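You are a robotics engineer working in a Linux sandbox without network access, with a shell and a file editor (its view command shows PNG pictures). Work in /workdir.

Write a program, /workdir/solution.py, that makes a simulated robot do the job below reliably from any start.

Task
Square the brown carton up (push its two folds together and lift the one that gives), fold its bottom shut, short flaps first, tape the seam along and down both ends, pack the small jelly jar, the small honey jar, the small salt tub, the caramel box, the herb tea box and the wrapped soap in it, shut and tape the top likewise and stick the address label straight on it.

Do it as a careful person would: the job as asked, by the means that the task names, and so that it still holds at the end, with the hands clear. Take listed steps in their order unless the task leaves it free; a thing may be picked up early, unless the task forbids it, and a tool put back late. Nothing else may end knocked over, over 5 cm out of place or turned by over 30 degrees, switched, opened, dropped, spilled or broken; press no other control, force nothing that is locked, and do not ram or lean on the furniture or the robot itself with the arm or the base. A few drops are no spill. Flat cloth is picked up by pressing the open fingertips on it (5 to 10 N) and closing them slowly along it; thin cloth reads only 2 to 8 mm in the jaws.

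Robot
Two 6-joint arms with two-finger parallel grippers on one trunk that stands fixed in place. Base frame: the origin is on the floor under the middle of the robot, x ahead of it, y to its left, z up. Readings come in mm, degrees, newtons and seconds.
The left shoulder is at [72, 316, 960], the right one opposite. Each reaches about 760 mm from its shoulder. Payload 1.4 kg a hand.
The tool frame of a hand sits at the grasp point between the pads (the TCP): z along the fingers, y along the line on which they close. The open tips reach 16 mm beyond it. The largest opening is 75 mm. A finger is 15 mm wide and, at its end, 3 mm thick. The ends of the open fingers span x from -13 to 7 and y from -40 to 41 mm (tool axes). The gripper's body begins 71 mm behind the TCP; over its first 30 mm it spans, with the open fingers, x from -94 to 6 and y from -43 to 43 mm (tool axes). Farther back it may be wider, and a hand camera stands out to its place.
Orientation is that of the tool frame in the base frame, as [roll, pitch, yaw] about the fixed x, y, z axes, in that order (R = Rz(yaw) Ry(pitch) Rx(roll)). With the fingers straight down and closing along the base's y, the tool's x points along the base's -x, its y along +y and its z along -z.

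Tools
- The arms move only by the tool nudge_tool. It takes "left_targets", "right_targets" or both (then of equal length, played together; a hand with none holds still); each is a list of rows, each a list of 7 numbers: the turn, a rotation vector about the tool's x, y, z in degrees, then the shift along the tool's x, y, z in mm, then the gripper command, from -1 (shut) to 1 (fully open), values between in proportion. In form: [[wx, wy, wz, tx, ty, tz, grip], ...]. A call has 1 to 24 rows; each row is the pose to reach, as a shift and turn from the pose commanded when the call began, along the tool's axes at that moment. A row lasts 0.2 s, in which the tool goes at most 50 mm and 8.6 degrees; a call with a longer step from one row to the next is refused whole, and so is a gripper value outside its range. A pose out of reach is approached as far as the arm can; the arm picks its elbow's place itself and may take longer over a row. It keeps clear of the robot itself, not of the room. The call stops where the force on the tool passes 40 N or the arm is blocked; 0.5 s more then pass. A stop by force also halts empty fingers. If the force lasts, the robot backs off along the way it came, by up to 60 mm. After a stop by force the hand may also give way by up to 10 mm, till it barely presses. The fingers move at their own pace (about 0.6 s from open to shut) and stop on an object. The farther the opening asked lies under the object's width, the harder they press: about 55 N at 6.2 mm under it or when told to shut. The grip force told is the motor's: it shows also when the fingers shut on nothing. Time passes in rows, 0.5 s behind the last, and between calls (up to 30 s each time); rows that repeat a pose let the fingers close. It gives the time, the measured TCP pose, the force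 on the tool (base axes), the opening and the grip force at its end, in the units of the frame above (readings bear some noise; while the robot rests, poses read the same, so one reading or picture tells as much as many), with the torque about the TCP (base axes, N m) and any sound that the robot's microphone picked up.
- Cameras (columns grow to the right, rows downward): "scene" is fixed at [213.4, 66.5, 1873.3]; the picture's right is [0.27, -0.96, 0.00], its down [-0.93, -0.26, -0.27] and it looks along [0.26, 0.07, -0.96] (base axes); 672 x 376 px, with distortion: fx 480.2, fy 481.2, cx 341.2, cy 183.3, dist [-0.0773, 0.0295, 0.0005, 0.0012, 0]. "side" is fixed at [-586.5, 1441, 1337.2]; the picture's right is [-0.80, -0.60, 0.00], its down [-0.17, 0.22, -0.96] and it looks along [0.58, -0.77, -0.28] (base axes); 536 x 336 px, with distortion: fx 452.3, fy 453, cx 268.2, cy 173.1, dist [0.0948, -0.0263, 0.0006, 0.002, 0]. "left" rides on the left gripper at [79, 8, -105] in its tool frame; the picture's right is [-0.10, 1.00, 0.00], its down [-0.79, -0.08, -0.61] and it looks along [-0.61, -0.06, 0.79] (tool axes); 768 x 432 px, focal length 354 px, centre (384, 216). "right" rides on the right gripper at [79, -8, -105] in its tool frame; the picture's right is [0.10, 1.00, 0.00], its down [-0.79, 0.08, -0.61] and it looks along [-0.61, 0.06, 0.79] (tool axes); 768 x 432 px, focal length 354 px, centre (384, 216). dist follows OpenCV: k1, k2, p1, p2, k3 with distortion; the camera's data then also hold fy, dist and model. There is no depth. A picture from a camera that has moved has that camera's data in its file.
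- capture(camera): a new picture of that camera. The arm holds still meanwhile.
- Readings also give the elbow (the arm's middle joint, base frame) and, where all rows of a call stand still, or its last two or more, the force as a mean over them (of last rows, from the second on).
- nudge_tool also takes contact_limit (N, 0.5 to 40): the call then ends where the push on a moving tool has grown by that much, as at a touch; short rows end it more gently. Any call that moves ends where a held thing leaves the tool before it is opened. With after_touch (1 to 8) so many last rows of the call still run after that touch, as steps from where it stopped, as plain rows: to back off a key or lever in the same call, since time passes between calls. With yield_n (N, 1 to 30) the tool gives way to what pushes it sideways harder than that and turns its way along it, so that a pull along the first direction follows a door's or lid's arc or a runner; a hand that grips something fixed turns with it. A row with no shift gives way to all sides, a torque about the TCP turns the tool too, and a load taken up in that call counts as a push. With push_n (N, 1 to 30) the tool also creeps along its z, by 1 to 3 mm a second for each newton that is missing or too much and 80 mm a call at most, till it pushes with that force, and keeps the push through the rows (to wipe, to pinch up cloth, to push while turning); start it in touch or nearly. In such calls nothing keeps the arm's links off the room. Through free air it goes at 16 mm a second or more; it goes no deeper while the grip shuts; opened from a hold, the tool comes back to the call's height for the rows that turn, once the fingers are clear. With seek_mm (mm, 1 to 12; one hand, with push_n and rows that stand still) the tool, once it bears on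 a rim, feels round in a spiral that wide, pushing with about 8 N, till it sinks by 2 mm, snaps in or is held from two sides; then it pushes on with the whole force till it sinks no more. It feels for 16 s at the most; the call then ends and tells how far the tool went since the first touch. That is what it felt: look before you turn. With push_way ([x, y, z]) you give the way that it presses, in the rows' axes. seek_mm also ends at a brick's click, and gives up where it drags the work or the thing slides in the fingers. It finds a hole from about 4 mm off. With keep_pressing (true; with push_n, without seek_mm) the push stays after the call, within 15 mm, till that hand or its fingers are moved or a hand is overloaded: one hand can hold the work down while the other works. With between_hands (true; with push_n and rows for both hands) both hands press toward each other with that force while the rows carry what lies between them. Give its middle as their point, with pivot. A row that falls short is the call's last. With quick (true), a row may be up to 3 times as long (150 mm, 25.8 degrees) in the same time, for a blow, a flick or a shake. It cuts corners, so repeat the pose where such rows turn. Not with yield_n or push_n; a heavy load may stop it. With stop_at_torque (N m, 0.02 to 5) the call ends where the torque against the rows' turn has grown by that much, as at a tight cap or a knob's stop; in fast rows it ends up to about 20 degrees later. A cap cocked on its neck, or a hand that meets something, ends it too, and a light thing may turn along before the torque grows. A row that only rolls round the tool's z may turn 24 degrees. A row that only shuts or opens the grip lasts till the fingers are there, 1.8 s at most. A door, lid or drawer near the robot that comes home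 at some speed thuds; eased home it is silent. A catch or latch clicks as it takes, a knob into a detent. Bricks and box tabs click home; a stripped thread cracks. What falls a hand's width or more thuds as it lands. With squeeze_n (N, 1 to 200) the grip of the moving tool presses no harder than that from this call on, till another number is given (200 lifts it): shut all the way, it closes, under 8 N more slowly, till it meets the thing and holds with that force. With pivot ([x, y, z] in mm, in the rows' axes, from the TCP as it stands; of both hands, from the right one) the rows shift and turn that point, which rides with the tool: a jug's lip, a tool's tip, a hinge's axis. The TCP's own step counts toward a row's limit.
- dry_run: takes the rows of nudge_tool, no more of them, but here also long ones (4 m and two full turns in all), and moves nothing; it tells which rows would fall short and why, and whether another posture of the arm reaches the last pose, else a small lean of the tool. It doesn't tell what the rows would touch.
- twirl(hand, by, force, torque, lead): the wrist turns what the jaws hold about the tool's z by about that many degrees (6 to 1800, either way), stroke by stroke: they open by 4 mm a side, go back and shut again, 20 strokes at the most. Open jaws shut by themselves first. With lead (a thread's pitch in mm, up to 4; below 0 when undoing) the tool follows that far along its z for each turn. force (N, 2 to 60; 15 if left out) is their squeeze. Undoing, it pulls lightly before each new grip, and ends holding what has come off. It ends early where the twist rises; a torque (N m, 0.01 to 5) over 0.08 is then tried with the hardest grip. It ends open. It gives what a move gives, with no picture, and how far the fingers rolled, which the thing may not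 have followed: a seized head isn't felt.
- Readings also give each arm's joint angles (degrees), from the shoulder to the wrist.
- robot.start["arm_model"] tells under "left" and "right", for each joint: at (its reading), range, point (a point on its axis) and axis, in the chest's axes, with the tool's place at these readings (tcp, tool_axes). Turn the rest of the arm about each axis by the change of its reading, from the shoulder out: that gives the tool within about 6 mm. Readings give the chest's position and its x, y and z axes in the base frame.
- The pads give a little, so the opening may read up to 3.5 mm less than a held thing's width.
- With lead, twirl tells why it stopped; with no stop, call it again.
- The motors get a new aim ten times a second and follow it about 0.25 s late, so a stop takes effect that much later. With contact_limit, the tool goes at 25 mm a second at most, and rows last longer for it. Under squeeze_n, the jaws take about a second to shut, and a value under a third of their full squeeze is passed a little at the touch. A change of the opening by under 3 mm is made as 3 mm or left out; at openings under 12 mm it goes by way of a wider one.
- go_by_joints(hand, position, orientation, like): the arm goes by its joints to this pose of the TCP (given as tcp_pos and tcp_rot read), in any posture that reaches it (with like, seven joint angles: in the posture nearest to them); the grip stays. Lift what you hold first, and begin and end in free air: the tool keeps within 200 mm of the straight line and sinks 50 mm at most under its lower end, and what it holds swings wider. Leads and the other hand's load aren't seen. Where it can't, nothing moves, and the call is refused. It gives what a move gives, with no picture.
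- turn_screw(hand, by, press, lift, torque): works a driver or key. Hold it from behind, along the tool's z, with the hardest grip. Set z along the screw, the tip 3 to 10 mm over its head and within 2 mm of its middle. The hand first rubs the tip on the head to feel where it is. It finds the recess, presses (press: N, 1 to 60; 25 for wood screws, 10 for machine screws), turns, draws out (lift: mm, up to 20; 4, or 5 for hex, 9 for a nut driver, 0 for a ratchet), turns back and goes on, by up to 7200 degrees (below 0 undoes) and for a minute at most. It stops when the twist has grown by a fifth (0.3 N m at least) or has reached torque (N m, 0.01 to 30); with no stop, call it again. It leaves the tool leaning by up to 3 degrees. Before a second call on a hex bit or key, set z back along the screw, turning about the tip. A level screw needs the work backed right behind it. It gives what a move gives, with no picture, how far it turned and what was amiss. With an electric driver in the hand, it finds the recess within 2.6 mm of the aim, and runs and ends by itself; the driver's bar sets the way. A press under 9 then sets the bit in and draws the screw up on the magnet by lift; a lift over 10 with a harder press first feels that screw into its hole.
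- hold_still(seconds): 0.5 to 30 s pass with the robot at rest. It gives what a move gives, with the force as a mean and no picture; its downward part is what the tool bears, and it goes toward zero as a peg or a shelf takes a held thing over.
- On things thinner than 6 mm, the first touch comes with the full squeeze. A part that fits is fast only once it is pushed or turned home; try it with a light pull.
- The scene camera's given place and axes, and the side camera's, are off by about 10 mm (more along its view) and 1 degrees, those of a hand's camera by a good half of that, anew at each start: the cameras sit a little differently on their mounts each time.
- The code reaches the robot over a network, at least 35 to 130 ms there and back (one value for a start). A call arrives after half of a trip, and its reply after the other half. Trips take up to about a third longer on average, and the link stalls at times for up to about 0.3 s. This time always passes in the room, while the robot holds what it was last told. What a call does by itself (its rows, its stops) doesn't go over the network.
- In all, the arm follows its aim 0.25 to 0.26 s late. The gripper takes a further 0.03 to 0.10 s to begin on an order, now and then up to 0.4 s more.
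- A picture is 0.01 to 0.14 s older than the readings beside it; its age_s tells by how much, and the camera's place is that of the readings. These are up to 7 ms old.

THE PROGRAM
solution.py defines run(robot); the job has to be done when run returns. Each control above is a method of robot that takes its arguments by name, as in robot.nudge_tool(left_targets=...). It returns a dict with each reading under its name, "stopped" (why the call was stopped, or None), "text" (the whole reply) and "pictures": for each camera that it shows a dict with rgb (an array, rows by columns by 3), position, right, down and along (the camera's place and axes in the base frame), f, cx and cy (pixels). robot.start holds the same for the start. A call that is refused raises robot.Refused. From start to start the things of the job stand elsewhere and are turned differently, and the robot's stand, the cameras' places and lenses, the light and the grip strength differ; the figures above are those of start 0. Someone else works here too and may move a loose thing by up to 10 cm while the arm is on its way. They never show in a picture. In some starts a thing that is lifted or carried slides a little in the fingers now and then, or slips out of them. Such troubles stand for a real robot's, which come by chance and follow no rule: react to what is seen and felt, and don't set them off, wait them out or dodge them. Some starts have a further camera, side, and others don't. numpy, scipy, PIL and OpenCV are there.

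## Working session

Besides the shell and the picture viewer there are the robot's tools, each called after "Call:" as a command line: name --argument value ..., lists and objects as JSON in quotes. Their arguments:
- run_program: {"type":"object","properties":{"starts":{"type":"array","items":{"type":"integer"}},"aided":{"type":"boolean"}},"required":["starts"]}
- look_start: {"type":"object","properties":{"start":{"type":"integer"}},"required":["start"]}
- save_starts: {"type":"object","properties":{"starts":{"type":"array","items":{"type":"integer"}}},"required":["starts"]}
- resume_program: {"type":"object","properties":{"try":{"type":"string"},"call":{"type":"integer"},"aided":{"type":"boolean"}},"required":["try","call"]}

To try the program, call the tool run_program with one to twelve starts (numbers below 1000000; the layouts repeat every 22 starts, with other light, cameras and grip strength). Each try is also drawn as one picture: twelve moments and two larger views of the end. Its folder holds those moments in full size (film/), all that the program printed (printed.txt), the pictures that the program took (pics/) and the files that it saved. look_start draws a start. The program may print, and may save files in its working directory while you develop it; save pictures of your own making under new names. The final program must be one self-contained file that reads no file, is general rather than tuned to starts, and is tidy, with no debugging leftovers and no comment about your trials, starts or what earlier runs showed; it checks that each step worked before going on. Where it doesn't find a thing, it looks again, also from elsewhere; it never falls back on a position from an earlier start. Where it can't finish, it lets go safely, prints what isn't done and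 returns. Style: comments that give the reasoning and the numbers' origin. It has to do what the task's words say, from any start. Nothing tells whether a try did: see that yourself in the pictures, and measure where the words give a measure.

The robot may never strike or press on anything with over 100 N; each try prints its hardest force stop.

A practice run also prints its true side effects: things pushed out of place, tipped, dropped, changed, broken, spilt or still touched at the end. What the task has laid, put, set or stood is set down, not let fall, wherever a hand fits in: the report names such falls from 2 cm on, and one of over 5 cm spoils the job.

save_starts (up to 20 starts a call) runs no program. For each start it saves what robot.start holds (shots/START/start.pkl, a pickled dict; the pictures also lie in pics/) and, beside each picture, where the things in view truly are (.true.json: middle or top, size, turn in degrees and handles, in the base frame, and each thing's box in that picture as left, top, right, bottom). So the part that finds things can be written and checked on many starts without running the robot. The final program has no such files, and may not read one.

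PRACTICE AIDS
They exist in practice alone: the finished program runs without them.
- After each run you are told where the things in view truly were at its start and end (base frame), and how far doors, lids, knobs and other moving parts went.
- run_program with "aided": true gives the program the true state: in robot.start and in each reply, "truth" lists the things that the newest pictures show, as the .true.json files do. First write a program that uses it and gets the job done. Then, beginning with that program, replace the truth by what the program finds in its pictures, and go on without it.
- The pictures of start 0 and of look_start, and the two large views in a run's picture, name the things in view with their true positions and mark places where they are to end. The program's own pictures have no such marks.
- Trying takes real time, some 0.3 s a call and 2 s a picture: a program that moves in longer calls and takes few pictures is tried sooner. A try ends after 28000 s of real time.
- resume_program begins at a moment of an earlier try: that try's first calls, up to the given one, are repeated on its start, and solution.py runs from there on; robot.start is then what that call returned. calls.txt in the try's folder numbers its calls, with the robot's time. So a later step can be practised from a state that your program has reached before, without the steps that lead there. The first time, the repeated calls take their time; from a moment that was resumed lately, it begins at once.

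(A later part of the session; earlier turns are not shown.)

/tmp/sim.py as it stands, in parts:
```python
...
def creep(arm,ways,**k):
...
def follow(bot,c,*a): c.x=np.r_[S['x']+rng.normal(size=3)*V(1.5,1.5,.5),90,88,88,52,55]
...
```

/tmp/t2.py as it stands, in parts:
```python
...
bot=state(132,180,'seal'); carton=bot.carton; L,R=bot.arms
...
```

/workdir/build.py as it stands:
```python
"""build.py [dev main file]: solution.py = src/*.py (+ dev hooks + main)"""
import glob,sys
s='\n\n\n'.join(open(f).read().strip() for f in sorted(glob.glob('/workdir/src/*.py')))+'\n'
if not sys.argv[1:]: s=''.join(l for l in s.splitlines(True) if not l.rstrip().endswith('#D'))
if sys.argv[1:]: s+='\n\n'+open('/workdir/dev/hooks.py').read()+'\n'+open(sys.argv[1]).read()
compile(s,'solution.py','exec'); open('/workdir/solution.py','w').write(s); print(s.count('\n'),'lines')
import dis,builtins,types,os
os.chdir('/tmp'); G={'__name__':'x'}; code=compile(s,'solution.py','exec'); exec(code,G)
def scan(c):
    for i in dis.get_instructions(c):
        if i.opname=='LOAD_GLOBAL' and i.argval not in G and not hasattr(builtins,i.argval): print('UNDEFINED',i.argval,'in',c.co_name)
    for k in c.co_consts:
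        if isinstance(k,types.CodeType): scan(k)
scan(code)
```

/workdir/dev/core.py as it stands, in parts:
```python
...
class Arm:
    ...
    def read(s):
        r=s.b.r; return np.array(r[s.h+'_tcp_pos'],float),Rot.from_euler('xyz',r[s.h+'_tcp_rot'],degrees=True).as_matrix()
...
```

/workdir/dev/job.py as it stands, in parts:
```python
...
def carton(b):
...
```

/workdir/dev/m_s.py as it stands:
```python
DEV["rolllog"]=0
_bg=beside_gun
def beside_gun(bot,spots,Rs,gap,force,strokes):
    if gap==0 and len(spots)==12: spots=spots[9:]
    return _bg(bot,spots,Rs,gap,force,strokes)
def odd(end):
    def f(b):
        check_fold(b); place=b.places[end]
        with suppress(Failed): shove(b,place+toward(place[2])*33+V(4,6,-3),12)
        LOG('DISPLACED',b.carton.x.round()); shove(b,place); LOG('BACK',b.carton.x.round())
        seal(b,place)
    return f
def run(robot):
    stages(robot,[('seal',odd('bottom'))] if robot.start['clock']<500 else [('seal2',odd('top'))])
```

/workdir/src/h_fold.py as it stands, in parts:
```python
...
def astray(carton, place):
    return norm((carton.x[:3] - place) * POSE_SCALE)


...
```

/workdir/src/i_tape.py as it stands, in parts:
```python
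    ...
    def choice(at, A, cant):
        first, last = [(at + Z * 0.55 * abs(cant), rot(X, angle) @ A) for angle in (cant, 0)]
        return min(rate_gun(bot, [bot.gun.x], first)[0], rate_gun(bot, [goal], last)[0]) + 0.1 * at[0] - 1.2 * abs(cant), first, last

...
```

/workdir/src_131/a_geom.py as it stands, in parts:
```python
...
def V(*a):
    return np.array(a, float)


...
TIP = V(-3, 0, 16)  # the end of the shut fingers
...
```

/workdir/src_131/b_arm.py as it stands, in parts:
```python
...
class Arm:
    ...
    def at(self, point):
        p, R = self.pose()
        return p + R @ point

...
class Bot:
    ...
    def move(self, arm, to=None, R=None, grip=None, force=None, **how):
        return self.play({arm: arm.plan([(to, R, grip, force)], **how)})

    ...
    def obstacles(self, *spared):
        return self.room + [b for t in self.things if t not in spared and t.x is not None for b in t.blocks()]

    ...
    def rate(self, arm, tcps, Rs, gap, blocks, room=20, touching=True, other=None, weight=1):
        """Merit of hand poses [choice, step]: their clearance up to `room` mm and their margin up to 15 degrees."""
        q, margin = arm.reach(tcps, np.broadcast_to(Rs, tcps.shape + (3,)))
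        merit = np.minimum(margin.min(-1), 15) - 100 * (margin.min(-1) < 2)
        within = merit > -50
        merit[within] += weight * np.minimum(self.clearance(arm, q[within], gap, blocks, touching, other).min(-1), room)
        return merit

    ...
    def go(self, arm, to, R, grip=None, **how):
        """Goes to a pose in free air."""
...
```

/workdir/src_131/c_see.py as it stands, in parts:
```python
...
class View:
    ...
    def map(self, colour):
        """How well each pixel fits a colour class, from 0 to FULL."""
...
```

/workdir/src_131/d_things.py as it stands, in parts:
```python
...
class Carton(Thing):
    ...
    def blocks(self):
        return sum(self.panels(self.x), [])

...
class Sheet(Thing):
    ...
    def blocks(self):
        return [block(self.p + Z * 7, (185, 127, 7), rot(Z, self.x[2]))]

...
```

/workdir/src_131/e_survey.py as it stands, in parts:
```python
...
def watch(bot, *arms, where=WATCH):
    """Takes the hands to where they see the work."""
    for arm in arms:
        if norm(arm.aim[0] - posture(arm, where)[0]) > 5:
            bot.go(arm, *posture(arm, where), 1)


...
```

```bash
cd /workdir && sed -n 1,286p src/b_arm.py
```

```text
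# =====================================================================================
# Driving the arms. The joints are springs around their command, so a push is made by
# commanding the deflection that it needs, and is felt as the deflection that is left.
# =====================================================================================
STIFFNESS = V(80, 80, 80, 10, 10, 10)  # N m per radian
STICTION = V(.25, .6, .55, .42, .42, .42)  # degrees that a joint stops short of its command
PLAY = V(.1, .07, .03, .05, .06, .06)  # degrees that a link trails its motor

# An arm's error against its readings: joint offsets, flex (degrees per N m), the shift and
# the tilt of its foot, the shift and the turn of its camera. Usual values and their spread:
OFFSET, FLEX, FOOT, TILT, CAM_SHIFT, CAM_TURN = (slice(0, 6), slice(6, 12), slice(12, 15), slice(15, 17),
                                                 slice(17, 20), slice(20, 23))
USUAL_ERROR = np.r_[0, -.5, .5, 0, 0, 0, [.08] * 3, [.65] * 3, 0, 0, 1, 0, -.8, [0] * 6]
ERROR_SPREAD = np.r_[.8, 1, 1, 2.3, 2, 2, [.04] * 3, [.3] * 3, 3, 3, 2, .3, .3, [5] * 3, [.5] * 3]


def opening(mm):
    """The gripper command for this gap."""
    return mm / 37.5 - 1


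class Arm:
    def __init__(self, bot, name):
        self.bot, self.name, self.side = bot, name, -1 if name == 'left' else 1
        self.usual, self.spread = USUAL_ERROR.copy(), ERROR_SPREAD.copy()
        self.error = self.usual.copy()
        # The readings are true to some mm with the hand upright over the middle of its work.
        self.home_q = inverse(self.side, V(450, -200 * self.side, 780), tool())[0]
        self.home_torque = own_weight(self.side, self.home_q)
        self.load = None  # the weight in hand (N) and its middle in tool axes
        self.held = None  # balls that cover the thing in hand
        self.lost_at = None  # where the hand was when that last slipped out
        self.grip, self.push, self.lag = 1.0, None, np.zeros(6)
        self.recalibrate()
        self.resync()

    @property
    def gap(self):
        return self.bot.reading[self.name + '_finger_gap']

    @property
    def pushing(self):
        return 0 * X if self.push is None else self.push[0]

    @property
    def behind(self):
        return norm(self.pose()[0] - self.aim[0])

    def joints(self):
        """The motors' angles, from the pose reading, which has the finer steps."""
        r = self.bot.reading
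        R = Rotation.from_euler('xyz', r[self.name + '_tcp_rot'], degrees=True).as_matrix()
        return inverse(self.side, V(*r[self.name + '_tcp_pos']), R)[0]

    def foot(self, error):
        """The tilt and the shift that take the ideal arm to the real one."""
        T = rv(np.r_[error[TILT], 0])
        bent = self.home_q + error[OFFSET] + error[FLEX] * self.home_torque
        return T, forward(self.side, self.home_q)[0] + error[FOOT] - T @ forward(self.side, bent)[0]

    def recalibrate(self):
        self.tilt, self.shift = self.foot(self.error)
        self.bias = self.error[OFFSET] + self.error[FLEX] * self.home_torque

    def resync(self):
        """After a stop, the controller's command is where the arm stands, give or take the friction."""
        q = self.joints()
        self.push, self.trim, self.lag, self.adrift = None, 0 * X, np.zeros(6), True
        self.command, self.goal, self.aim = q + self.deflection(q, None), q, self.pose()

    def burden(self, q, push):
        """Joint torques from the load in hand and from the push (force, point) being made."""
        torque = np.zeros(6)
        if self.load:
            torque -= lever(self.side, q, self.load[1]) @ Z * self.load[0]
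        if push is not None:
            torque -= lever(self.side, q, push[1]) @ push[0]
        return torque

    def deflection(self, q, push):
        return -np.degrees(self.burden(q, push) / STIFFNESS)

    def torque(self, q, push=None):
        return own_weight(self.side, q) + self.burden(q, push)

    def real(self, q, push=None):
        """The true pose at these motor angles."""
        p, R, _ = forward(self.side, q + self.error[OFFSET] + self.error[FLEX] * self.torque(q, push))
        return self.tilt @ p + self.shift, self.tilt @ R

    def pose(self):
        return self.real(self.joints() - PLAY * self.lag / STICTION, self.push)

    def at(self, point):
        p, R = self.pose()
        return p + R @ point

    def reach(self, p, R):
        """Motor angles for true poses, without the change of flex, and their margin to the limits."""
        q, margin = inverse(self.side, (p - self.shift) @ self.tilt, self.tilt.T @ R)
        q = q - self.bias
        return q, np.minimum(margin, np.minimum(q - Q_LO, Q_HI - q).min(-1))

    def motors(self, p, R, push=None):
        q = self.reach(p, R)[0]
        return q - self.error[FLEX] * (self.torque(q, push) - self.home_torque)

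    def reaching(self, R, *places, point=0 * X):
        """These tool axes, leant outward as little as gives the joints 6 degrees to spare at all the places."""
        axis = np.cross(places[0] - base(self.side), Z)
        return max((rot(axis, lean) @ R for lean in range(0, 50, 3)),
                   key=lambda A: min(6, *(self.reach(p - A @ point, A)[1] for p in places)))

    def within_reach(self, to, R, point):
        """These tool axes, or leaning ones if the place is out of their reach."""
        if self.reach(to - R @ point, R)[1] < -6:
            R = self.reaching(R, to, point=point)
        if self.reach(to - R @ point, R)[1] < -8:
            raise Failed(f'the {self.name} hand cannot reach {to.round()}')
        return R

    def balls(self, q=None, gap=None):
        q = self.goal if q is None else q
        middles, radii = arm_balls(self.side, q + self.bias, (self.grip + 1) * 37.5 if gap is None else gap, self.held)
        return middles @ self.tilt.T + self.shift, radii

    def detours(self, q):
        """q itself, and postures near it with the hand drawn up, back or out."""
        p, R, _ = forward(self.side, q)
        out = unit((p - base(self.side)) * LEVEL)
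        aside = np.cross(out, Z) * self.side
        found = [q]
        for d in (Z * 50, Z * 100, Z * 170, -R[:, 2] * 50, -R[:, 2] * 100, Z * 90 - out * 70, Z * 150 - out * 120,
                  Z * 110 + aside * 110):
            x = q
            for _ in range(4):  # damped least squares, in which a degree counts as 1.2 mm
                axes, origins, p1, R1 = joint_axes(self.side, x)
                M = np.c_[np.radians(np.cross(axes, p1 - origins)), axes * 1.2]
                x = x + np.linalg.solve(M @ M.T + 0.5 * np.eye(6), M @ np.r_[p + d - p1, rotvec(R @ R1.T) * 1.2])
                x = np.clip(x, np.maximum(Q_LO + 6, V(-180, -180, 40, -180, -180, -180)), Q_HI - 6)
            found.append(x)
        return np.array(found)

    def felt(self, point=TIP):
        """The force that the hand exerts at this point of the tool."""
        q = self.joints()
        torque = np.radians(self.command - q - self.deflection(q, None)) * STIFFNESS
        trust = 1 / (np.radians(STICTION) * STIFFNESS)
        return np.linalg.lstsq(lever(self.side, q, point) * trust[:, None], torque * trust, rcond=None)[0]

    def steer(self, way, point=TIP, most=15, rows=1, rolling=False, slack=0):
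        """Rows to a waypoint as a stiff arm would go: the push is put right by what it has lacked so far.

        When rolling, that is done only across the waypoint's own push. Friction leaves errors of some mm,
        which are not worth a hard push where the arm is stiff: hence the slack, in mm per N.
        """
        to, R, grip, force = way
        force = self.pushing - self.trim if force is None else force
        across = np.eye(3) - rolling * np.outer(force, force) / (force @ force + 1e-6)
        M = lever(self.side, self.joints(), point)
        give = 1000 * M.T @ (M / STIFFNESS[:, None]) + slack * np.eye(3)
        error = across @ (self.aim[0] + self.aim[1] @ point - self.at(point))
        push = force + across @ (self.trim + np.linalg.solve(give, error))
        push = push * min(1, most / (norm(push) + 1e-6))
        return [(*row[:4], push - force) for row in self.plan([(to, R, grip, push)], point, rows=rows)]

    def plan(self, ways, point=0 * X, step=44, turn=7.8, rows=None, by_joints=False):
        """Rows along waypoints (where `point` of the tool goes, tool axes, grip, push there).

        What a waypoint leaves out, or gives as None, stays as it was.
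        """
        (p0, R0), grip, push, out = self.aim, self.grip, self.push, []
        for way in ways:
            to, R, new_grip, force = (*way, None, None, None)[:4]
            start = p0 + R0 @ point
            to = start if to is None else to
            R = self.within_reach(to, R0 if R is None else R, point)
            p, spin = to - R @ point, rotvec(R0.T @ R)
            grip = grip if new_grip is None else new_grip
            before = 0 * X if push is None else push[0]
            push = push if force is None else (force, point if point.any() else TIP)
            qa, qb = self.motors(p0, R0), self.motors(p, R)
            count = rows or max(1, int(np.ceil(max(norm(to - start) / step, norm(p - p0) / step, norm(spin) / turn,
                                                   abs(qb - qa).max() / turn * by_joints))))
            for t in np.arange(1, count + 1) / count:
                now = None if push is None else (before + (push[0] - before) * t, push[1])
                Rt = R0 @ rv(spin * t)
                q = qa + (qb - qa) * t if by_joints else self.motors(start + (to - start) * t - Rt @ point, Rt, now)
                out.append((q, grip, now, (p, R), 0 * X))
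            p0, R0 = p, R
        return out


class Bot:
    def __init__(self, robot):
        self.robot, self.reading = robot, robot.start
        self.left, self.right = self.arms = Arm(self, 'left'), Arm(self, 'right')
        self.scene_error, self.greys = np.zeros(6), {}
        self.heard = ''
        # The plate that carries both shoulders; the controller refuses to come near it.
        self.room = [block((42, 0, 872), (130, 430, 30))]
        self.things, self.gun_home = [], None

    def other(self, arm):
        return self.right if arm is self.left else self.left

    def call(self, name, **arguments):
        reply = getattr(self.robot, name)(**arguments)
        if 'left_tcp_pos' in reply:
            self.reading = reply
        self.heard += ' '.join(line for line in reply['text'].split('\n') if 'heard' in line)
        return reply

    def look(self, arm=None):
        """A new picture from this hand, or from the scene camera."""
        name = arm.name if arm else 'scene'
        return View(self.call('capture', camera=name)['pictures'][name], self, arm)

    def play(self, plans, **options):
        """Plays the arms' rows together. Tells whether they ran to their end."""
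        count = max(map(len, plans.values()))
        commands = {}
        for arm, plan in plans.items():
            commands[arm] = []
            for q, grip, push, aim, trim in plan + plan[-1:] * (count - len(plan)):
                arm.lag = np.clip(arm.lag + q - arm.goal, -STICTION, STICTION)
                command = np.clip(q + arm.deflection(q, push) + arm.lag * (1 + PLAY / STICTION), Q_LO + 1.5, Q_HI - 1.5)
                command[2] = max(command[2], FORE_BEND + 16)
                commands[arm].append((command, grip))
                arm.goal, arm.grip, arm.push, arm.aim, arm.trim = q, grip, push, aim, trim
        rows, last = {arm: [] for arm in plans}, {arm: arm.command for arm in plans}
        for i in range(count):
            parts = 1  # a row may go 50 mm and 8.6 degrees
            for arm in plans:
                p, R, _ = forward(arm.side, np.array([last[arm], commands[arm][i][0]]))
                parts = max(parts, int(np.ceil(max(norm(p[1] - p[0]) / 46, norm(rotvec(R[0].T @ R[1])) / 8))))
            for arm in plans:
                q, grip = commands[arm][i]
                rows[arm] += [(last[arm] + (q - last[arm]) * j / parts, grip) for j in range(1, parts + 1)]
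                last[arm] = q
        return all(self.send({arm: part[i:i + 24] for arm, part in rows.items()}, options)
                   for i in range(0, len(rows[arm]), 24))

    def send(self, rows, options):
        """One call of rows (joint command, grip). Where it ends early, the arms take up from where they are."""
        targets, paths = {}, {}
        for arm, part in rows.items():
            paths[arm] = np.array([arm.command] + [q for q, _ in part])
            p, R, _ = forward(arm.side, paths[arm])
            targets[arm.name + '_targets'] = np.c_[rotvec(R[0].T @ R[1:]), (p[1:] - p[0]) @ R[0], [g for _, g in part]].tolist()
            arm.command = paths[arm][-1]
        reply = self.call('nudge_tool', **targets, **options)
        short = {arm: re.search(r'row (\d+).*?short by ([\d.]+) mm', str(text)) for arm in rows
                 for key, text in reply.items() if key.startswith(arm.name) and 'out of reach' in key}
        if not reply['stopped'] and not short:
            return True
        last = [int(match[1]) for match in short.values() if match and not reply['stopped']]
        for arm in self.arms if reply['stopped'] else paths:  # a stop also ends the resting arm's push
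            arm.resync()
            if re.search(arm.name + r' hand\W+the held thing left', str(reply['stopped'])):
                arm.lost_at = arm.aim[0]
            if last:  # the row that fell short was the last one, and its command stays
                before, after = paths[arm][min(last) - 1:min(last) + 1]
                step = norm(forward(arm.side, after)[0] - forward(arm.side, before)[0])
                arm.command = after + (before - after) * min(1, float(short[arm][2]) / (step + 0.1) if short.get(arm) else 0)
        return False

    def anchor(self, arm):
        """Rows are relative, and a stop leaves their origin in doubt. A move by joints is absolute and settles it."""
        p, R, _ = forward(arm.side, arm.command)
        try:
            self.call('go_by_joints', hand=arm.name, position=p.tolist(), like=list(self.reading[arm.name + '_joint angles']),
                      orientation=Rotation.from_matrix(R).as_euler('xyz', degrees=True).tolist())
            arm.adrift = False
        except self.robot.Refused:
            pass

    def move(self, arm, to=None, R=None, grip=None, force=None, **how):
        return self.play({arm: arm.plan([(to, R, grip, force)], **how)})

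    def move_both(self, left, right, **how):
        """Both hands go to their waypoints in step."""
        ways = dict(zip(self.arms, (left, right)))
        how.setdefault('rows', max(len(arm.plan([way], **how)) for arm, way in ways.items()))
        return self.play({arm: arm.plan([way], **how) for arm, way in ways.items()})
```

```bash
cd /workdir && diff -r src_131 src; grep -n "shove(" src/*.py; sed -n 340,349p src/b_arm.py; cat src/z_run.py
```

```text
diff -r src_131/h_fold.py src/h_fold.py
295a296,298
> POSE_SCALE = V(1, 1, 5)  # a degree of the carton's heading counts as 5 mm
> 
> 
297c300
<     return norm((carton.x[:3] - place) * V(1, 1, 5))
---
>     return norm((carton.x[:3] - place) * POSE_SCALE)
301,304c304,311
<     """Pushes the folded carton to its place with a fingertip, each time on the spot of wall that lies farthest out."""
<     carton = bot.carton
<     spots = V(*[(along, side * HALF, carton.placed(carton.x)[0][2] - TABLE - 12) for along in (-80, 80) for side in (-1, 1)])
<     spots = np.r_[spots, spots[:2] * Z + V(-X, X) * (LONG / 2 + CARD)]
---
>     """Pushes the folded carton to its place with a fingertip, each time on the spot of wall where that helps most.
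> 
>     It bears on its rim, 105 mm from its middle on average, which tells how far a push beside the middle turns it.
>     The far wall is hard to reach except at its right end.
>     """
>     carton, end = bot.carton, LONG / 2 + CARD
>     spots = np.r_[grid((-80, 80), (-HALF, HALF), [0]), V((-end, 0, 0), (end, 0, 0), (end, -60, 0))]
>     spots[:, 2] = carton.placed(carton.x)[0][2] - TABLE - 12
306c313,321
<     def best_push(p, inward, depth):
---
>     def best_push(spot, normal):
>         offset, inward = np.cross(spot, normal)[2], rot(Z, carton.x[2]) @ normal
>         change = (inward * 105 ** 2 + Z * np.degrees(offset)) / (105 ** 2 + offset ** 2)  # of its pose, for each mm of push
>         gain = ((place - carton.x[:3]) * POSE_SCALE) @ unit(change * POSE_SCALE)
>         if gain < 7:  # the hands' errors would spoil as much
>             return (-np.inf,)
>         depth = min(gain / norm(change * POSE_SCALE), 50)
>         after = Carton(np.r_[carton.x[:3] + change * depth, carton.x[3:]], carton.state)
>         p = local(carton.x, spot) - inward * 4  # the shut fingers touch that far ahead of their middle
309,310c324,325
<         there = bot.obstacles(carton) + Carton(np.r_[carton.x[:2] + inward[:2] * depth, carton.x[2:]], carton.state).blocks()
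<         merits = V(*[np.minimum(bot.rate(arm, (p - inward * 20 - Rs @ TIP)[:, None], Rs[:, None], 0, bot.obstacles()),
---
>         there = bot.obstacles(carton) + after.blocks()
>         merits = V(*[np.minimum(bot.rate(arm, (p - inward * 16 - Rs @ TIP)[:, None], Rs[:, None], 0, bot.obstacles()),
314c329
<         return depth + 5 * min(0, merits[i, j] - 22), bot.arms[i], Rs[j], p, inward, depth
---
>         return gain + 2 * min(0, merits[i, j] - 22) if merits[i, j] > 10 else -np.inf, bot.arms[i], Rs[j], p, inward, depth, after.x
319,324c334,335
<         ps, inwards = local(carton.x, spots), V(Y, -Y, Y, -Y, X, -X) @ rot(Z, carton.x[2]).T
<         depths = ((local(place, spots) - ps) * inwards).sum(1)
<         depths *= min(1, 50 / depths.max())
<         merit, arm, R, p, inward, depth = max((best_push(*push) for push in zip(ps, inwards, depths) if push[2] > 0),
<                                               key=lambda push: push[0])
<         if merit < -30:
---
>         merit, *push = max(map(best_push, spots, (Y, -Y, Y, -Y, X, -X, -X)), key=lambda push: push[0])
>         if merit == -np.inf:
326c337,338
<         bot.go(arm, p - inward * 20, R, -1, point=TIP)
---
>         arm, R, p, inward, depth, after = push
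>         bot.go(arm, p - inward * 16, R, -1, point=TIP)
329c341
<         carton.x[:2] += inward[:2] * depth / 2
---
>         carton.x = after
diff -r src_131/i_tape.py src/i_tape.py
190c190
<     if L.at(TIP)[2] > spot[2] + 10:
---
>     if L.at(TIP)[2] > spot[2] + 17:  # on flat flaps, the bent arm reads 5 mm too high, give or take 7
267c267,270
<     """The left hand presses on the top, clear of the gun, so that the carton stands the push on its near wall."""
---
>     """The left hand presses on the top, so that the carton stands the push on its near wall.
> 
>     That is best done on the seam, but farther to the left the forearm leaves the gun more room.
>     """
270c273
<     Rs = V(*[leaning(tilt, carton.x[2] + az, carton.x[2] + camera) for tilt in (20, 30, 40) for az in (-80, -60, -40, -20, 0)
---
>     Rs = V(*[leaning(tilt, carton.x[2] + az, carton.x[2] + camera) for tilt in (20, 30, 40) for az in (-80, -60, -50, -40, -20, 0)
272c275
<     spot, A = beside_gun(bot, carton.top + grid((0, 10), (20, 0, 40), [0]) @ V(n, a, Z), Rs, 0, 18,
---
>     spot, A = beside_gun(bot, carton.top + grid((0, 10, 25, 40), (20, 0, 40), [0]) @ V(n, a, Z), Rs, 0, 18,
src/h_fold.py:303:def shove(bot, place, within=22):
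src/i_tape.py:367:        shove(bot, place)
src/j_turn.py:66:            shove(bot, bot.places['bottom'] + 12 * X)  # nearer, the hand's camera meets the robot's body

    def go(self, arm, to, R, grip=None, **how):
        """Goes to a pose in free air."""
        for _ in range(3):
            rows = self.route(arm, to, R, grip, **how)
            if self.play({arm: rows}) or norm(arm.aim[0] - rows[-1][3][0]) < 12:
                if arm.adrift or (abs(arm.joints() - arm.goal) > 3 * STICTION).any():
                    self.anchor(arm)
                return
        raise Failed(f'the {arm.name} arm was stopped on its way')
# =====================================================================================
# The job
# =====================================================================================
def shut_bottom(bot):
    stand_on_flaps(bot)
    fold(bot)


def shut_top(bot):
    slide(bot, bot.places['folding top'] - 4 * Z)
    fold(bot)


STEPS = (('finding the things', lambda bot: survey(bot, look_round(bot))),
         ('squaring the carton up', square_up),
         ('folding its bottom shut', shut_bottom),
         ('taping the bottom', lambda bot: seal(bot, bot.places['bottom'])),
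         ('turning the carton over', turn_over),
         ('packing it', pack),
         ('folding its top shut', shut_top),
         ('taping the top', lambda bot: seal(bot, bot.places['top'])),
         ('sticking the label on', stick_label),
         ('putting the tape gun back', return_gun))


def let_go_of_all(bot):
    """Ends all pushes, sets down what the hands hold, and draws them off whatever they touch."""
    bot.move_both(*[(*arm.pose(), None, 0 * X) for arm in bot.arms], rows=4)
    for arm in bot.arms:
        if arm.held is not None and arm.load:
            if bot.gun not in bot.things and arm is bot.right:
                put_gun(bot)
            else:
                put_aside(bot, arm, packing_zone(bot))
        else:
            bot.move(arm, grip=max(arm.grip, opening(30)))
            back = arm.aim[0] - arm.aim[1][:, 2] * 60
            bot.move(arm, back, arm.reaching(arm.aim[1], back), step=20)


def attempt(bot, step):
    """Runs a step, and tells what kept it from being done."""
    try:
        step(bot)
    except (Failed, bot.robot.Refused) as trouble:
        return str(trouble)


def run(robot):
    bot = Bot(robot)
    for i, (_, step) in enumerate(STEPS):
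        if trouble := attempt(bot, step):
            print(f'Stopped: {trouble}. Not done: ' + ', '.join(name for name, _ in STEPS[i:]) + '.')
            attempt(bot, let_go_of_all)
            attempt(bot, return_gun)
            break
    attempt(bot, rest)
```

```bash
cd /workdir && sed -n 335,380p src/i_tape.py; sed -n 50,71p src/j_turn.py; grep -n "def watch" -A28 src/*.py | cut -d: -f2- | cut -c1-170
```

```text
    Tape is at least 0.1 warmer than the card beside it, in any light. Half of that will do, in any view that has a pixel
    for every 5 mm of the face: in a coarser one, tape on the next face blurs over a gap.
    """
    carton = bot.carton
    views = [peek(bot, bot.left, grid((-270, -230), (130, 160), (120, 160)), grid((25, 35, 45), [0], [0], (-85, -70, -55))),
             peek(bot, bot.right, grid((130, 170, 210), (-190, -150, -110), (40, 90)), grid((10, 25, 40), (0, 20, 40), (60, 80, 100)))]
    watch(bot, *bot.arms)
    follow(bot, carton, None, *bot.arms)
    views += [bot.look(camera) for camera in (None, *bot.arms)]
    turn, count = rot(Z, carton.x[2]), 0
    places = [(X * along, Z) for along in np.linspace(-102, 102, 13)]
    places += [(X * end * (LONG / 2 + CARD) - Z * down, X * end) for end in (1, -1) for down in (12, 27, 42)]
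    log = []  #D
    for place, normal in places:
        points, contrast = carton.top + (place + grid([0], np.arange(-60, 61, 4), [0])) @ turn.T, 0
        for view in views:
            (values, seen), sight = view.sample(view.map(warmth), points), view.eye - points[15]
            if (seen[:19].all() or seen[12:].all()) and view.K[0, 0] * (sight @ turn @ normal) / (sight @ sight) > 0.2:
                contrast = max(contrast, (np.median(values[12:19]) - np.percentile(values[seen], 20)) / FULL)
        count += contrast < 0.05
        log.append(int(100 * contrast))  #D
    LOG('   tape', *log)  #D
    return count


def seal(bot, place):
    """Tapes the folded flaps, with another strip if the first has left gaps."""
    L = bot.left
    for _ in range(5):
        if not bot.carton.taped:
            check_fold(bot)
        shove(bot, place)
        take_gun(bot)
        follow(bot, bot.carton, None, L)
        with suppress(Failed):  # what has come of it is judged by the pictures
            tape(bot)
        lift(bot, L, height=50)
        rest(bot, L)
        put_gun(bot)
        x, state = bot.carton.x, bot.carton.state
        recognise(bot, Carton(np.r_[x[:3], [90] * 5], state, taped=True), Carton(np.r_[x[:4], 88, 88, 51, 51], state))
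        if not bare(bot):
            bot.carton.x[3:], bot.carton.taped = 90, True
            return
    raise Failed('the tape does not cover the seam and its ends')
    hover(bot, carton, lambda: {arm: (*way[:3], point) for (arm, way), point in zip(ways(*ROLL[0], 24).items(), (TIP, PAD))}, within=15)
    for off, force in ((10, 0), (-1, 0), (0, 2), (0, SQUEEZE)):
        pinch(*ROLL[0], off, force)
    for along, height, lean in ROLL:
        if not pinch(along, height, lean, 0, SQUEEZE):
            break
    for step in ((height, lean, 0, 2), (height + 3, lean, 0), (height + 20, lean + 10, 25)):
        pinch(along, *step)
    recognise(bot, Carton((*local(carton.x, X * 66)[:2], carton.x[2], 90, 0, 0, 0, 0), 'on end'), carton)


def turn_over(bot):
    for _ in range(6):
        if bot.carton.state == 'upright':
            return
        if bot.carton.state == 'on flaps':
            shove(bot, bot.places['bottom'] + 12 * X)  # nearer, the hand's camera meets the robot's body
            tip_over(bot)
        elif stand(bot, bot.right, bot.places['packing'], 'upright'):
            let_go(bot, bot.right)
            recognise(bot, bot.carton)
    raise Failed('the carton could not be turned over')
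91:def watch(bot, *arms, where=WATCH):
src/e_survey.py-92-    """Takes the hands to where they see the work."""


src/e_survey.py-95-            bot.go(arm, *posture(arm, where), 1)
src/e_survey.py-96-
src/e_survey.py-97-

 for what is carried, on the whole table."""


src/e_survey.py-102-            bot.go(arm, *posture(arm, pair[arm is bot.right]), 1)
src/e_survey.py-103-        views = views + [bot.look(camera) for camera in (None, *arms)]

src/e_survey.py-105-            return
src/e_survey.py-106-    raise Failed(f'the {thing.name} is not to be seen')
src/e_survey.py-107-
src/e_survey.py-108-

 from above where that was, then on the whole table."""
src/e_survey.py-111-    below = (arm.aim[0] if arm.lost_at is None else arm.lost_at) * LEVEL + Z * TABLE
src/e_survey.py-112-    arm.load = arm.held = arm.lost_at = None
src/e_survey.py-113-    above = below + Z * (distance(below, bot.carton.blocks()) < 120) * 100 + Z * 190
 arm.plan([(None, None, 1)])}, squeeze_n=200)
src/e_survey.py-115-    bot.go(arm, above, arm.reaching(tool(5), above))
src/e_survey.py-116-    bot.things.append(thing)

src/e_survey.py-118-        look_for(bot, thing, [], [arm])
src/e_survey.py-119-
```

```bash
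cd /workdir && python3 - <<'E'
p='src/h_fold.py'
s=open(p).read()
old=s[s.index("        there = bot.obstacles(carton) + after.blocks()"):s.index("        carton.x = after\n")]
new='''        there = bot.obstacles(carton) + after.blocks()
        arms = [arm for arm in bot.arms if arm.side * spot[1] <= 0]  # reaching across, the forearm would lie on the carton
        merits = V(*[np.minimum(bot.rate(arm, (p - inward * 16 - Rs @ TIP)[:, None], Rs[:, None], 0, bot.obstacles()),
                                bot.rate(arm, (p + inward * depth - Rs @ TIP)[:, None], Rs[:, None], 0, there, 10) + 10)
                     for arm in arms])
        i, j = np.unravel_index(merits.argmax(), merits.shape)
        return gain + 2 * min(0, merits[i, j] - 22) if merits[i, j] > 10 else -np.inf, arms[i], Rs[j], p, inward, depth, after.x

    def push(arm, R, p, inward, depth, after):
        """The soft arm trails by 8 mm before the full carton slides, so the push is raised until the hand has caught up."""
        bot.go(arm, p - inward * 16, R, -1, point=TIP)
        if arm.behind < 20:
            bot.creep(arm, [(p + inward * d, None, None, 0 * X) for d in (*np.arange(0, depth, 12), depth)], most=8)
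            for _ in range(4):
                if (p - arm.at(TIP)) @ inward + depth > 3:
                    bot.creep(arm, [(None, None, None, None)], most=8)
            bot.move(arm, p + inward * (depth - 20), force=0 * X, point=TIP, rows=3)
            carton.x = after
        watch(bot, arm)
        follow(bot, carton, None, *bot.arms)

    for _ in range(10):
        if astray(carton, place) < within:
            return
        merit, *best = max(map(best_push, spots, (Y, -Y, Y, -Y, X, -X, -X)), key=lambda choice: choice[0])
        if merit == -np.inf:
            break
        push(*best)
'''
s=s.replace(old,new).replace('''        push(*best)
        carton.x = after
        watch(bot, arm)
        follow(bot, carton, None, *bot.arms)
''','''        push(*best)
''')
open(p,'w').write(s)
E
sed -n 296,356p src/h_fold.py; grep -n "def grid" -A6 src/a_geom.py
```

```text
POSE_SCALE = V(1, 1, 5)  # a degree of the carton's heading counts as 5 mm


def astray(carton, place):
    return norm((carton.x[:3] - place) * POSE_SCALE)


def shove(bot, place, within=22):
    """Pushes the folded carton to its place with a fingertip, each time on the spot of wall where that helps most.

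    It bears on its rim, 105 mm from its middle on average, which tells how far a push beside the middle turns it.
    The far wall is hard to reach except at its right end.
    """
    carton, end = bot.carton, LONG / 2 + CARD
    spots = np.r_[grid((-80, 80), (-HALF, HALF), [0]), V((-end, 0, 0), (end, 0, 0), (end, -60, 0))]
    spots[:, 2] = carton.placed(carton.x)[0][2] - TABLE - 12

    def best_push(spot, normal):
        offset, inward = np.cross(spot, normal)[2], rot(Z, carton.x[2]) @ normal
        change = (inward * 105 ** 2 + Z * np.degrees(offset)) / (105 ** 2 + offset ** 2)  # of its pose, for each mm of push
        gain = ((place - carton.x[:3]) * POSE_SCALE) @ unit(change * POSE_SCALE)
        if gain < 7:  # the hands' errors would spoil as much
            return (-np.inf,)
        depth = min(gain / norm(change * POSE_SCALE), 50)
        after = Carton(np.r_[carton.x[:3] + change * depth, carton.x[3:]], carton.state)
        p = local(carton.x, spot) - inward * 4  # the shut fingers touch that far ahead of their middle
        Rs = V(*[leaning(tilt, heading(inward) + az, camera) for tilt in (-15, 5, 30, 45, 60) for az in range(-60, 61, 30)
                 for camera in range(0, 360, 30)])
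        there = bot.obstacles(carton) + after.blocks()
        arms = [arm for arm in bot.arms if arm.side * spot[1] <= 0]  # reaching across, the forearm would lie on the carton
        merits = V(*[np.minimum(bot.rate(arm, (p - inward * 16 - Rs @ TIP)[:, None], Rs[:, None], 0, bot.obstacles()),
                                bot.rate(arm, (p + inward * depth - Rs @ TIP)[:, None], Rs[:, None], 0, there, 10) + 10)
                     for arm in arms])
        i, j = np.unravel_index(merits.argmax(), merits.shape)
        return gain + 2 * min(0, merits[i, j] - 22) if merits[i, j] > 10 else -np.inf, arms[i], Rs[j], p, inward, depth, after.x

    def push(arm, R, p, inward, depth, after):
        """The soft arm trails by 8 mm before the full carton slides, so the push is raised until the hand has caught up."""
        bot.go(arm, p - inward * 16, R, -1, point=TIP)
        if arm.behind < 20:
            bot.creep(arm, [(p + inward * d, None, None, 0 * X) for d in (*np.arange(0, depth, 12), depth)], most=8)
            for _ in range(4):
                if (p - arm.at(TIP)) @ inward + depth > 3:
                    bot.creep(arm, [(None, None, None, None)], most=8)
            bot.move(arm, p + inward * (depth - 20), force=0 * X, point=TIP, rows=3)
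            carton.x = after
        watch(bot, arm)
        follow(bot, carton, None, *bot.arms)

    for _ in range(10):
        if astray(carton, place) < within:
            return
        merit, *best = max(map(best_push, spots, (Y, -Y, Y, -Y, X, -X, -X)), key=lambda choice: choice[0])
        if merit == -np.inf:
            break
        push(*best)
    if astray(carton, place) > within + 18:
        raise Failed('the carton could not be pushed into place')


def fold_short(bot):
```

```bash
cd /workdir && python3 build.py dev/m_s.py && python3 -c "import ast;ast.parse(open('solution.py').read())" && ls runs | tail -5
```

```text
3210 lines
131_start180
131_start181
132_start180
133_start180
134_start180
```

Call:
resume_program --try "132_start180" --call 1084

```text
start 180: the program ran to its end; ended at 1637 s after 161 calls; force stops 0; side effects: none; picture: runs/135_start180/film.png
truly, at the start (base frame, mm): brown carton middle [474.0, 34.0, 722.0], turned -113.0 degrees; small jelly jar middle [358.0, 284.0, 751.0], turned -172.0 degrees; brown carton inside top [433.0, 52.0, 798.0], turned -113.0 degrees; small honey jar middle [567.0, 372.0, 751.0], turned -87.0 degrees; small salt tub middle [332.0, 403.0, 750.0], turned 77.0 degrees; caramel box middle [315.0, -237.0, 750.0], turned -46.0 degrees; herb tea box middle [315.0, -417.0, 752.0], turned 110.0 degrees; wrapped soap middle [310.0, -554.0, 737.0], turned -158.0 degrees; address label middle [563.0, 261.0, 795.0], turned -111.0 degrees; brown carton left bottom flap middle [409.0, 100.0, 728.0], turned to 0.0 degrees (shut 90.0, open 0.0); brown carton front bottom flap middle [392.0, 69.0, 722.0], turned to 0.0 degrees (shut 90.0, open 0.0); brown carton back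 bottom flap middle [333.0, -69.0, 731.0], turned to 0.0 degrees (shut 90.0, open 0.0); brown carton right bottom flap middle [323.0, -103.0, 724.0], turned to -0.0 degrees (shut 90.0, open 0.0); brown carton left wall middle [487.0, 66.0, 728.0], turned to 2.0 degrees (shut 90.0, open 0.0); brown carton back wall middle [415.0, -104.0, 731.0], turned to 178.0 degrees (shut 90.0, open 0.0); label feeder middle [588.0, 252.0, 757.0], turned -111.0 degrees
truly, at the end (base frame, mm): brown carton middle [475.0, -130.0, 772.0], turned 148.0 degrees; address label middle [563.0, 261.0, 795.0], turned -111.0 degrees; brown carton front top flap middle [496.0, -98.0, 823.0], turned to 90.3 degrees (shut 90.0, open 0.0); brown carton right top flap middle [454.0, -26.0, 819.0], turned to 90.0 degrees (shut 90.0, open 0.0); brown carton right wall middle [422.0, -6.0, 772.0], turned to 89.8 degrees (shut 90.0, open 0.0); brown carton back top flap middle [537.0, -33.0, 823.0], turned to 90.3 degrees (shut 90.0, open 0.0); brown carton front bottom flap middle [496.0, -98.0, 722.0], turned to 90.0 degrees (shut 90.0, open 0.0); label feeder middle [588.0, 252.0, 757.0], turned -111.0 degrees; red tape gun middle [546.0, -412.0, 749.0], turned 48.0 degrees; brown carton left wall middle [611.0, -125.0, 772.0], turned to 89.8 degrees (shut 90.0, open 0.0); brown carton back wall middle [557.0, 0.0, 772.0], turned to 90.2 degrees (shut 90.0, open 0.0)
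truly, parts that move: brown carton left bottom flap turns from 90 (shut) to 0 (open) degrees: 0 at the start, 0 to 89.7 on the way, 89.7 at the end; brown carton front bottom flap turns from 90 (shut) to 0 (open) degrees: 0 at the start, 0 to 90 on the way, 90 at the end; brown carton back bottom flap turns from 90 (shut) to 0 (open) degrees: 0 at the start, 0 to 90 on the way, 90 at the end; brown carton right bottom flap turns from 90 (shut) to 0 (open) degrees: -0 at the start, -0 to -0 on the way, -0 at the end; brown carton left wall turns from 90 (shut) to 0 (open) degrees: 2 at the start, 2 to 89.9 on the way, 89.8 at the end; brown carton back wall turns from 90 (shut) to 0 (open) degrees: 178 at the start, 90.1 to 178 on the way, 90.2 at the end; brown carton front top flap turns from 90 (shut) to 0 (open) degrees: 50.9 at the start, 50.5 to 90.3 on the way, 90.3 at the end; brown carton right top flap turns from 90 (shut) to 0 (open) degrees: 87 at the start, 86.9 to 90 on the way, 90 at the end
DONE 1636
```

```bash
cd /workdir; cut -c1-200 runs/135_start180/log.txt | head -80
```

```text
restored /workdir/runs/134_start180/ck_seal2.key
CKPT seal2 call 1084 t 1420
      dq [ 3.  -0.9  0.3  0.   1.1  1.7]
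#1085 t1423 go<watch | l [305 230 988] e[-2 -3  1] f[-0.3 -0.1  0.4] g75
#1086 t1425 go<watch | r [ 308 -232  989] e[1 1 3] f[ 0.1  0.2 -1. ] g75
    recognise upright [0.9] [483. -50. -29.  90.  84.  85.  51.  55.]
   standing [51. 55.]
#1090 t1429 go<push | l [365  17 762] e[-1  2  0] f[ 3.1 -2.6 -5.4] g0
#1091 t1430 push<shove | l [379   7 762] e[-1  0 -1] f[ 2.5 -2.2 -4.8] g0
#1092 t1431 push<shove | l [384   3 758] e[-6  2 -5] f[ 3.3 -2.6 -4.8] g0
#1093 t1432 push<shove | l [394  -1 755] e[-6  3 -7] f[ 3.6 -2.  -3.1] g0
#1094 t1433 push<shove | l [407  -8 757] e[-4  2 -5] f[ 3.1 -1.5 -1.3] g0
#1095 t1433 push<shove | l [423 -17 763] e[ 1 -1  1] f[ 3.  -1.4 -0.6] g0
#1096 t1434 push<shove | l [423 -17 764] e[0 0 1] f[ 3.  -1.5 -1.4] g0
#1097 t1436 push<shove | l [404  -7 759] e[-2  0 -4] f[-2.6  2.3  5. ] g0
#1098 t1439 go<watch | l [308 233 988] e[2 0 1] f[-0.9  0.3  3.2] g75
    saw carton [527. -74. -28.  90.  81.  83.  51.  54.] moved 1 sup 0.89/360 cpu 0.2 err None 
#1102 t1444 go<push | r [ 411 -124  762] e[ 2 -1 -1] f[ 2.7  2.9 -5.2] g0
#1103 t1444 push<shove | r [ 416 -111  761] e[-1 -2 -1] f[ 1.7  2.7 -4.7] g0
#1104 t1445 push<shove | r [ 417 -101  759] e[-5 -2 -3] f[ 2.   2.9 -3.7] g0
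#1105 t1446 push<shove | r [422 -88 758] e[-6  1 -4] f[ 1.7  1.8 -1.7] g0
#1106 t1447 push<shove | r [ 416 -107  760] e[-3 -1 -3] f[-1.2 -1.7  3.7] g0
#1107 t1452 go<watch | r [ 306 -232  987] e[0 1 0] f[-1.2 -0.6  4. ] g75
    saw carton [535. -62. -35.  90.  79.  81.  51.  50.] moved 2 sup 0.93/386 cpu 0.2 err None 
DISPLACED [535. -62. -35.  90.  79.  81.  51.  50.]
#1111 t1455 go<push | l [526  65 766] e[-1  0  4] f[ 1.  -1.6 -1.6] g0
#1112 t1456 push<shove | l [515  51 758] e[-2 -1 -4] f[ 0.3 -0.4 -0.3] g0
#1113 t1457 push<shove | l [514  50 757] e[ 4  8 -5] f[ 1.2 -3.  -1.3] g0
#1114 t1458 push<shove | l [510  43 759] e[ 0  2 -4] f[-0.7 -1.7  0.9] g0
#1115 t1459 push<shove | l [522  56 768] e[ 1 -1  5] f[-1.2  1.4  0.8] g0
#1116 t1462 go<watch | l [306 232 988] e[ 0 -1  1] f[-0.   0.3 -0.9] g75
    saw carton [532. -67. -32.  90.  76.  82.  51.  50.] moved 3 sup 0.92/378 cpu 0.2 err None 
#1120 t1467 go<push | r [ 612 -189  762] e[-1  0 -1] f[ 0.8  0.5 -0.9] g0
#1121 t1468 push<shove | r [ 603 -187  757] e[ 4 -6 -6] f[-0.5  0.6  0.6] g0
#1122 t1469 push<shove | r [ 589 -181  758] e[-1 -6 -5] f[-0.3  1.6  1.5] g0
#1123 t1470 push<shove | r [ 608 -186  765] e[ 1 -1  3] f[-0.5 -0.2  0.1] g0
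#1124 t1474 go<watch | r [ 305 -232  988] e[-1  1  2] f[ 0.2  0.7 -1.3] g75
    saw carton [523. -56. -36.  90.  72.  82.  51.  49.] moved 7 sup 0.93/387 cpu 0.2 err None 
#1128 t1478 go<push | l [515  71 764] e[-2 -1  1] f[ 0.8 -1.  -0.8] g0
#1129 t1479 push<shove | l [505  59 757] e[-2  1 -6] f[ 0.7 -0.6 -0.2] g0
#1130 t1480 push<shove | l [503  56 760] e[ 3  7 -3] f[ 0.9 -2.5 -0.3] g0
#1131 t1481 push<shove | l [498  47 761] e[ 0  2 -1] f[ 0.4 -2.5  0.3] g0
#1132 t1482 push<shove | l [512  61 768] e[ 3 -1  6] f[-0.7  0.8  0.2] g0
#1133 t1485 go<watch | l [304 234 986] e[-2  1 -1] f[-0.1  0.3 -0.5] g75
    saw carton [520. -62. -33.  90.  69.  84.  51.  50.] moved 4 sup 0.92/377 cpu 0.2 err None 
BACK [520. -62. -33.  90.  69.  84.  51.  50.]
    recognise upright [0.92] [520. -62. -33.  90.  85.  85.  51.  50.]
   standing [51. 50.]
#1140 t1492 go<seize_gun | r [ 522 -451  819] e[-2  0  2] f[ 0.3 -0.1  0.6] g75
    saw tape gun [ 491. -488.   47.] moved 2 sup 0.86/173 cpu 0.1 err [-4.9  0.5  0.4] 
#1143 t1494 seize_gun<take_gun | r [ 523 -453  728] e[-1  0  2] f[ 0.6 -0.  -0.1] g75
#1144 t1496 seize_gun<take_gun | r [ 522 -453  727] e[-1  0  0] f[-0.   0.1  0.2] g22
#1145 t1498 seize_gun<take_gun | r [ 523 -453  768] e[ 0  1 -3] f[-1.5 -0.5  3. ] g22
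#1146 t1499 lift<take_gun | r [ 523 -455  830] e[ 0 -1 -2] f[-1.  -0.1  2.2] g22
    saw carton [518. -66. -32.  90.  83.  85.  49.  49.] moved 5 sup 0.88/253 cpu 0.1 err None 
beside 52.13300807568878 65.84759931615675 [467.2 -34.2 827. ] [ 0.4 -0.3 -0.9]
#1149 t1502 go<hold_shut | l [468 -34 899] e[1 0 2] f[ 0.2 -0.2 -0.8] g75
#1150 t1505 hold_shut<tape | l [462 -33 835] e[-5  1  8] f[  2.4  -1.5 -25.9] g44
#1152 t1515 go<tape | r [ 612  -99 1031] e[ 1  0 -4] f[1.5 0.7 0.3] g22
   r rip
   ! 1160  heard: snap, rip
   ! 1163  heard: snap, rip
   r rip
      roller [140.   2.  -2.] f [-0. -0.  0.] gun  
   r rip
   r rip
   r rip
#1180 t1547 lift<tape | l [465 -35 873] e[-2 -1 -4] f[-0.8  0.7  3.1] g44
#1181 t1551 go<rest | l [242 330 975] e[-3  0  0] f[-0.3 -0.3 -0.8] g44
   r rip
   r rip
   r rip
   r rip
   r rip
   r rip
   r rip
   r rip
   r rip
   r rip
      roller [-101.    0.   20.] f [-1. -2.  2.] gun  
```

View /workdir/runs/135_start180/film.png

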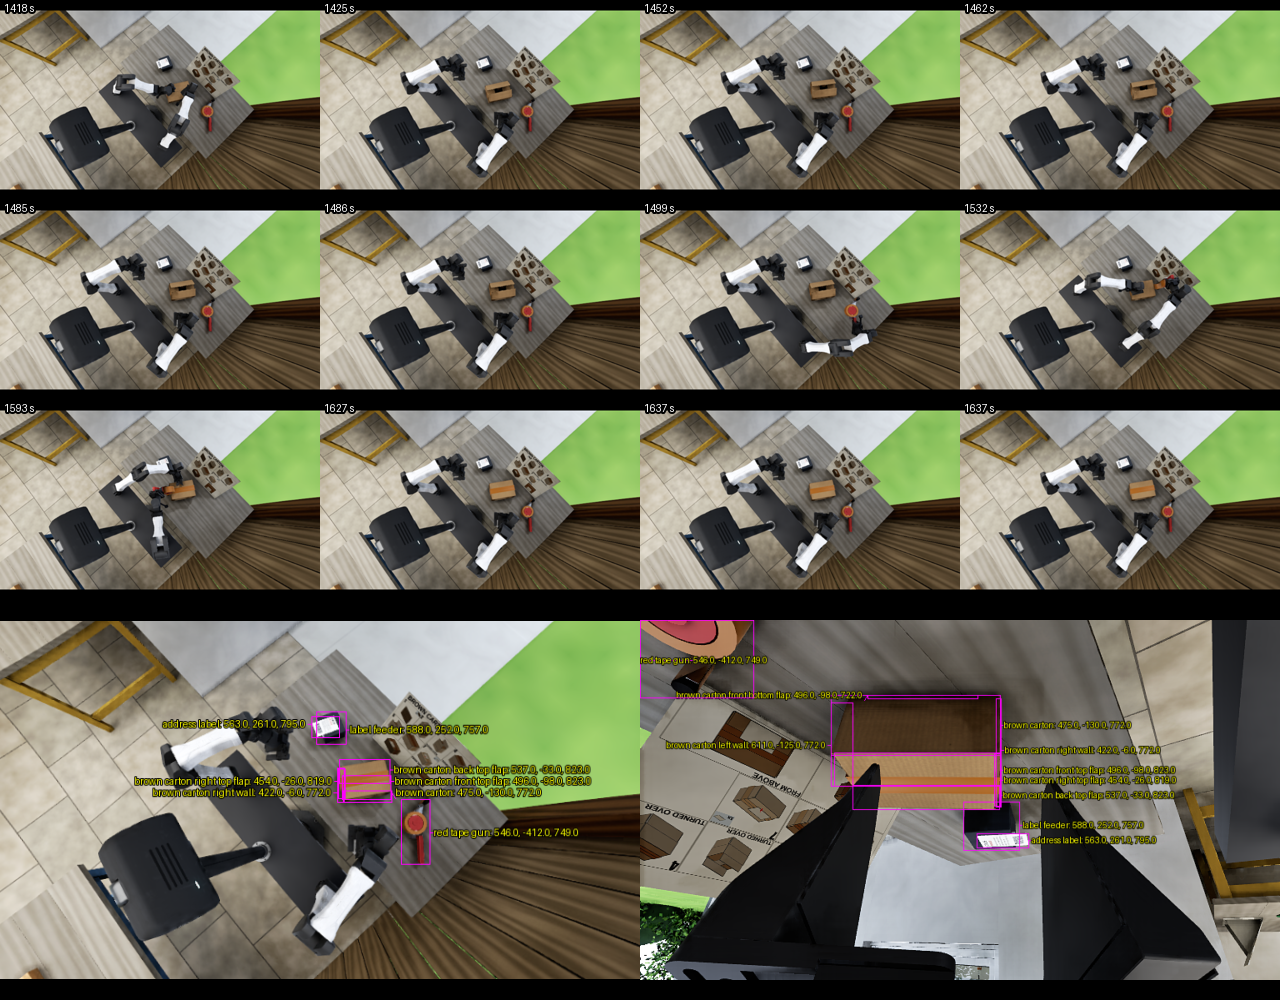

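```bash
cd /workdir && python3 build.py && cp solution.py final_136.py && rm -rf src_136 && cp -r src src_136 && python3 -m pyflakes solution.py 2>&1 | head; awk 'length>135' solution.py | wc -l; grep -n "#D\|LOG(\|DEV\[\|open(" solution.py | head
```

```text
3027 lines
python3.13: No module named pyflakes
5
```

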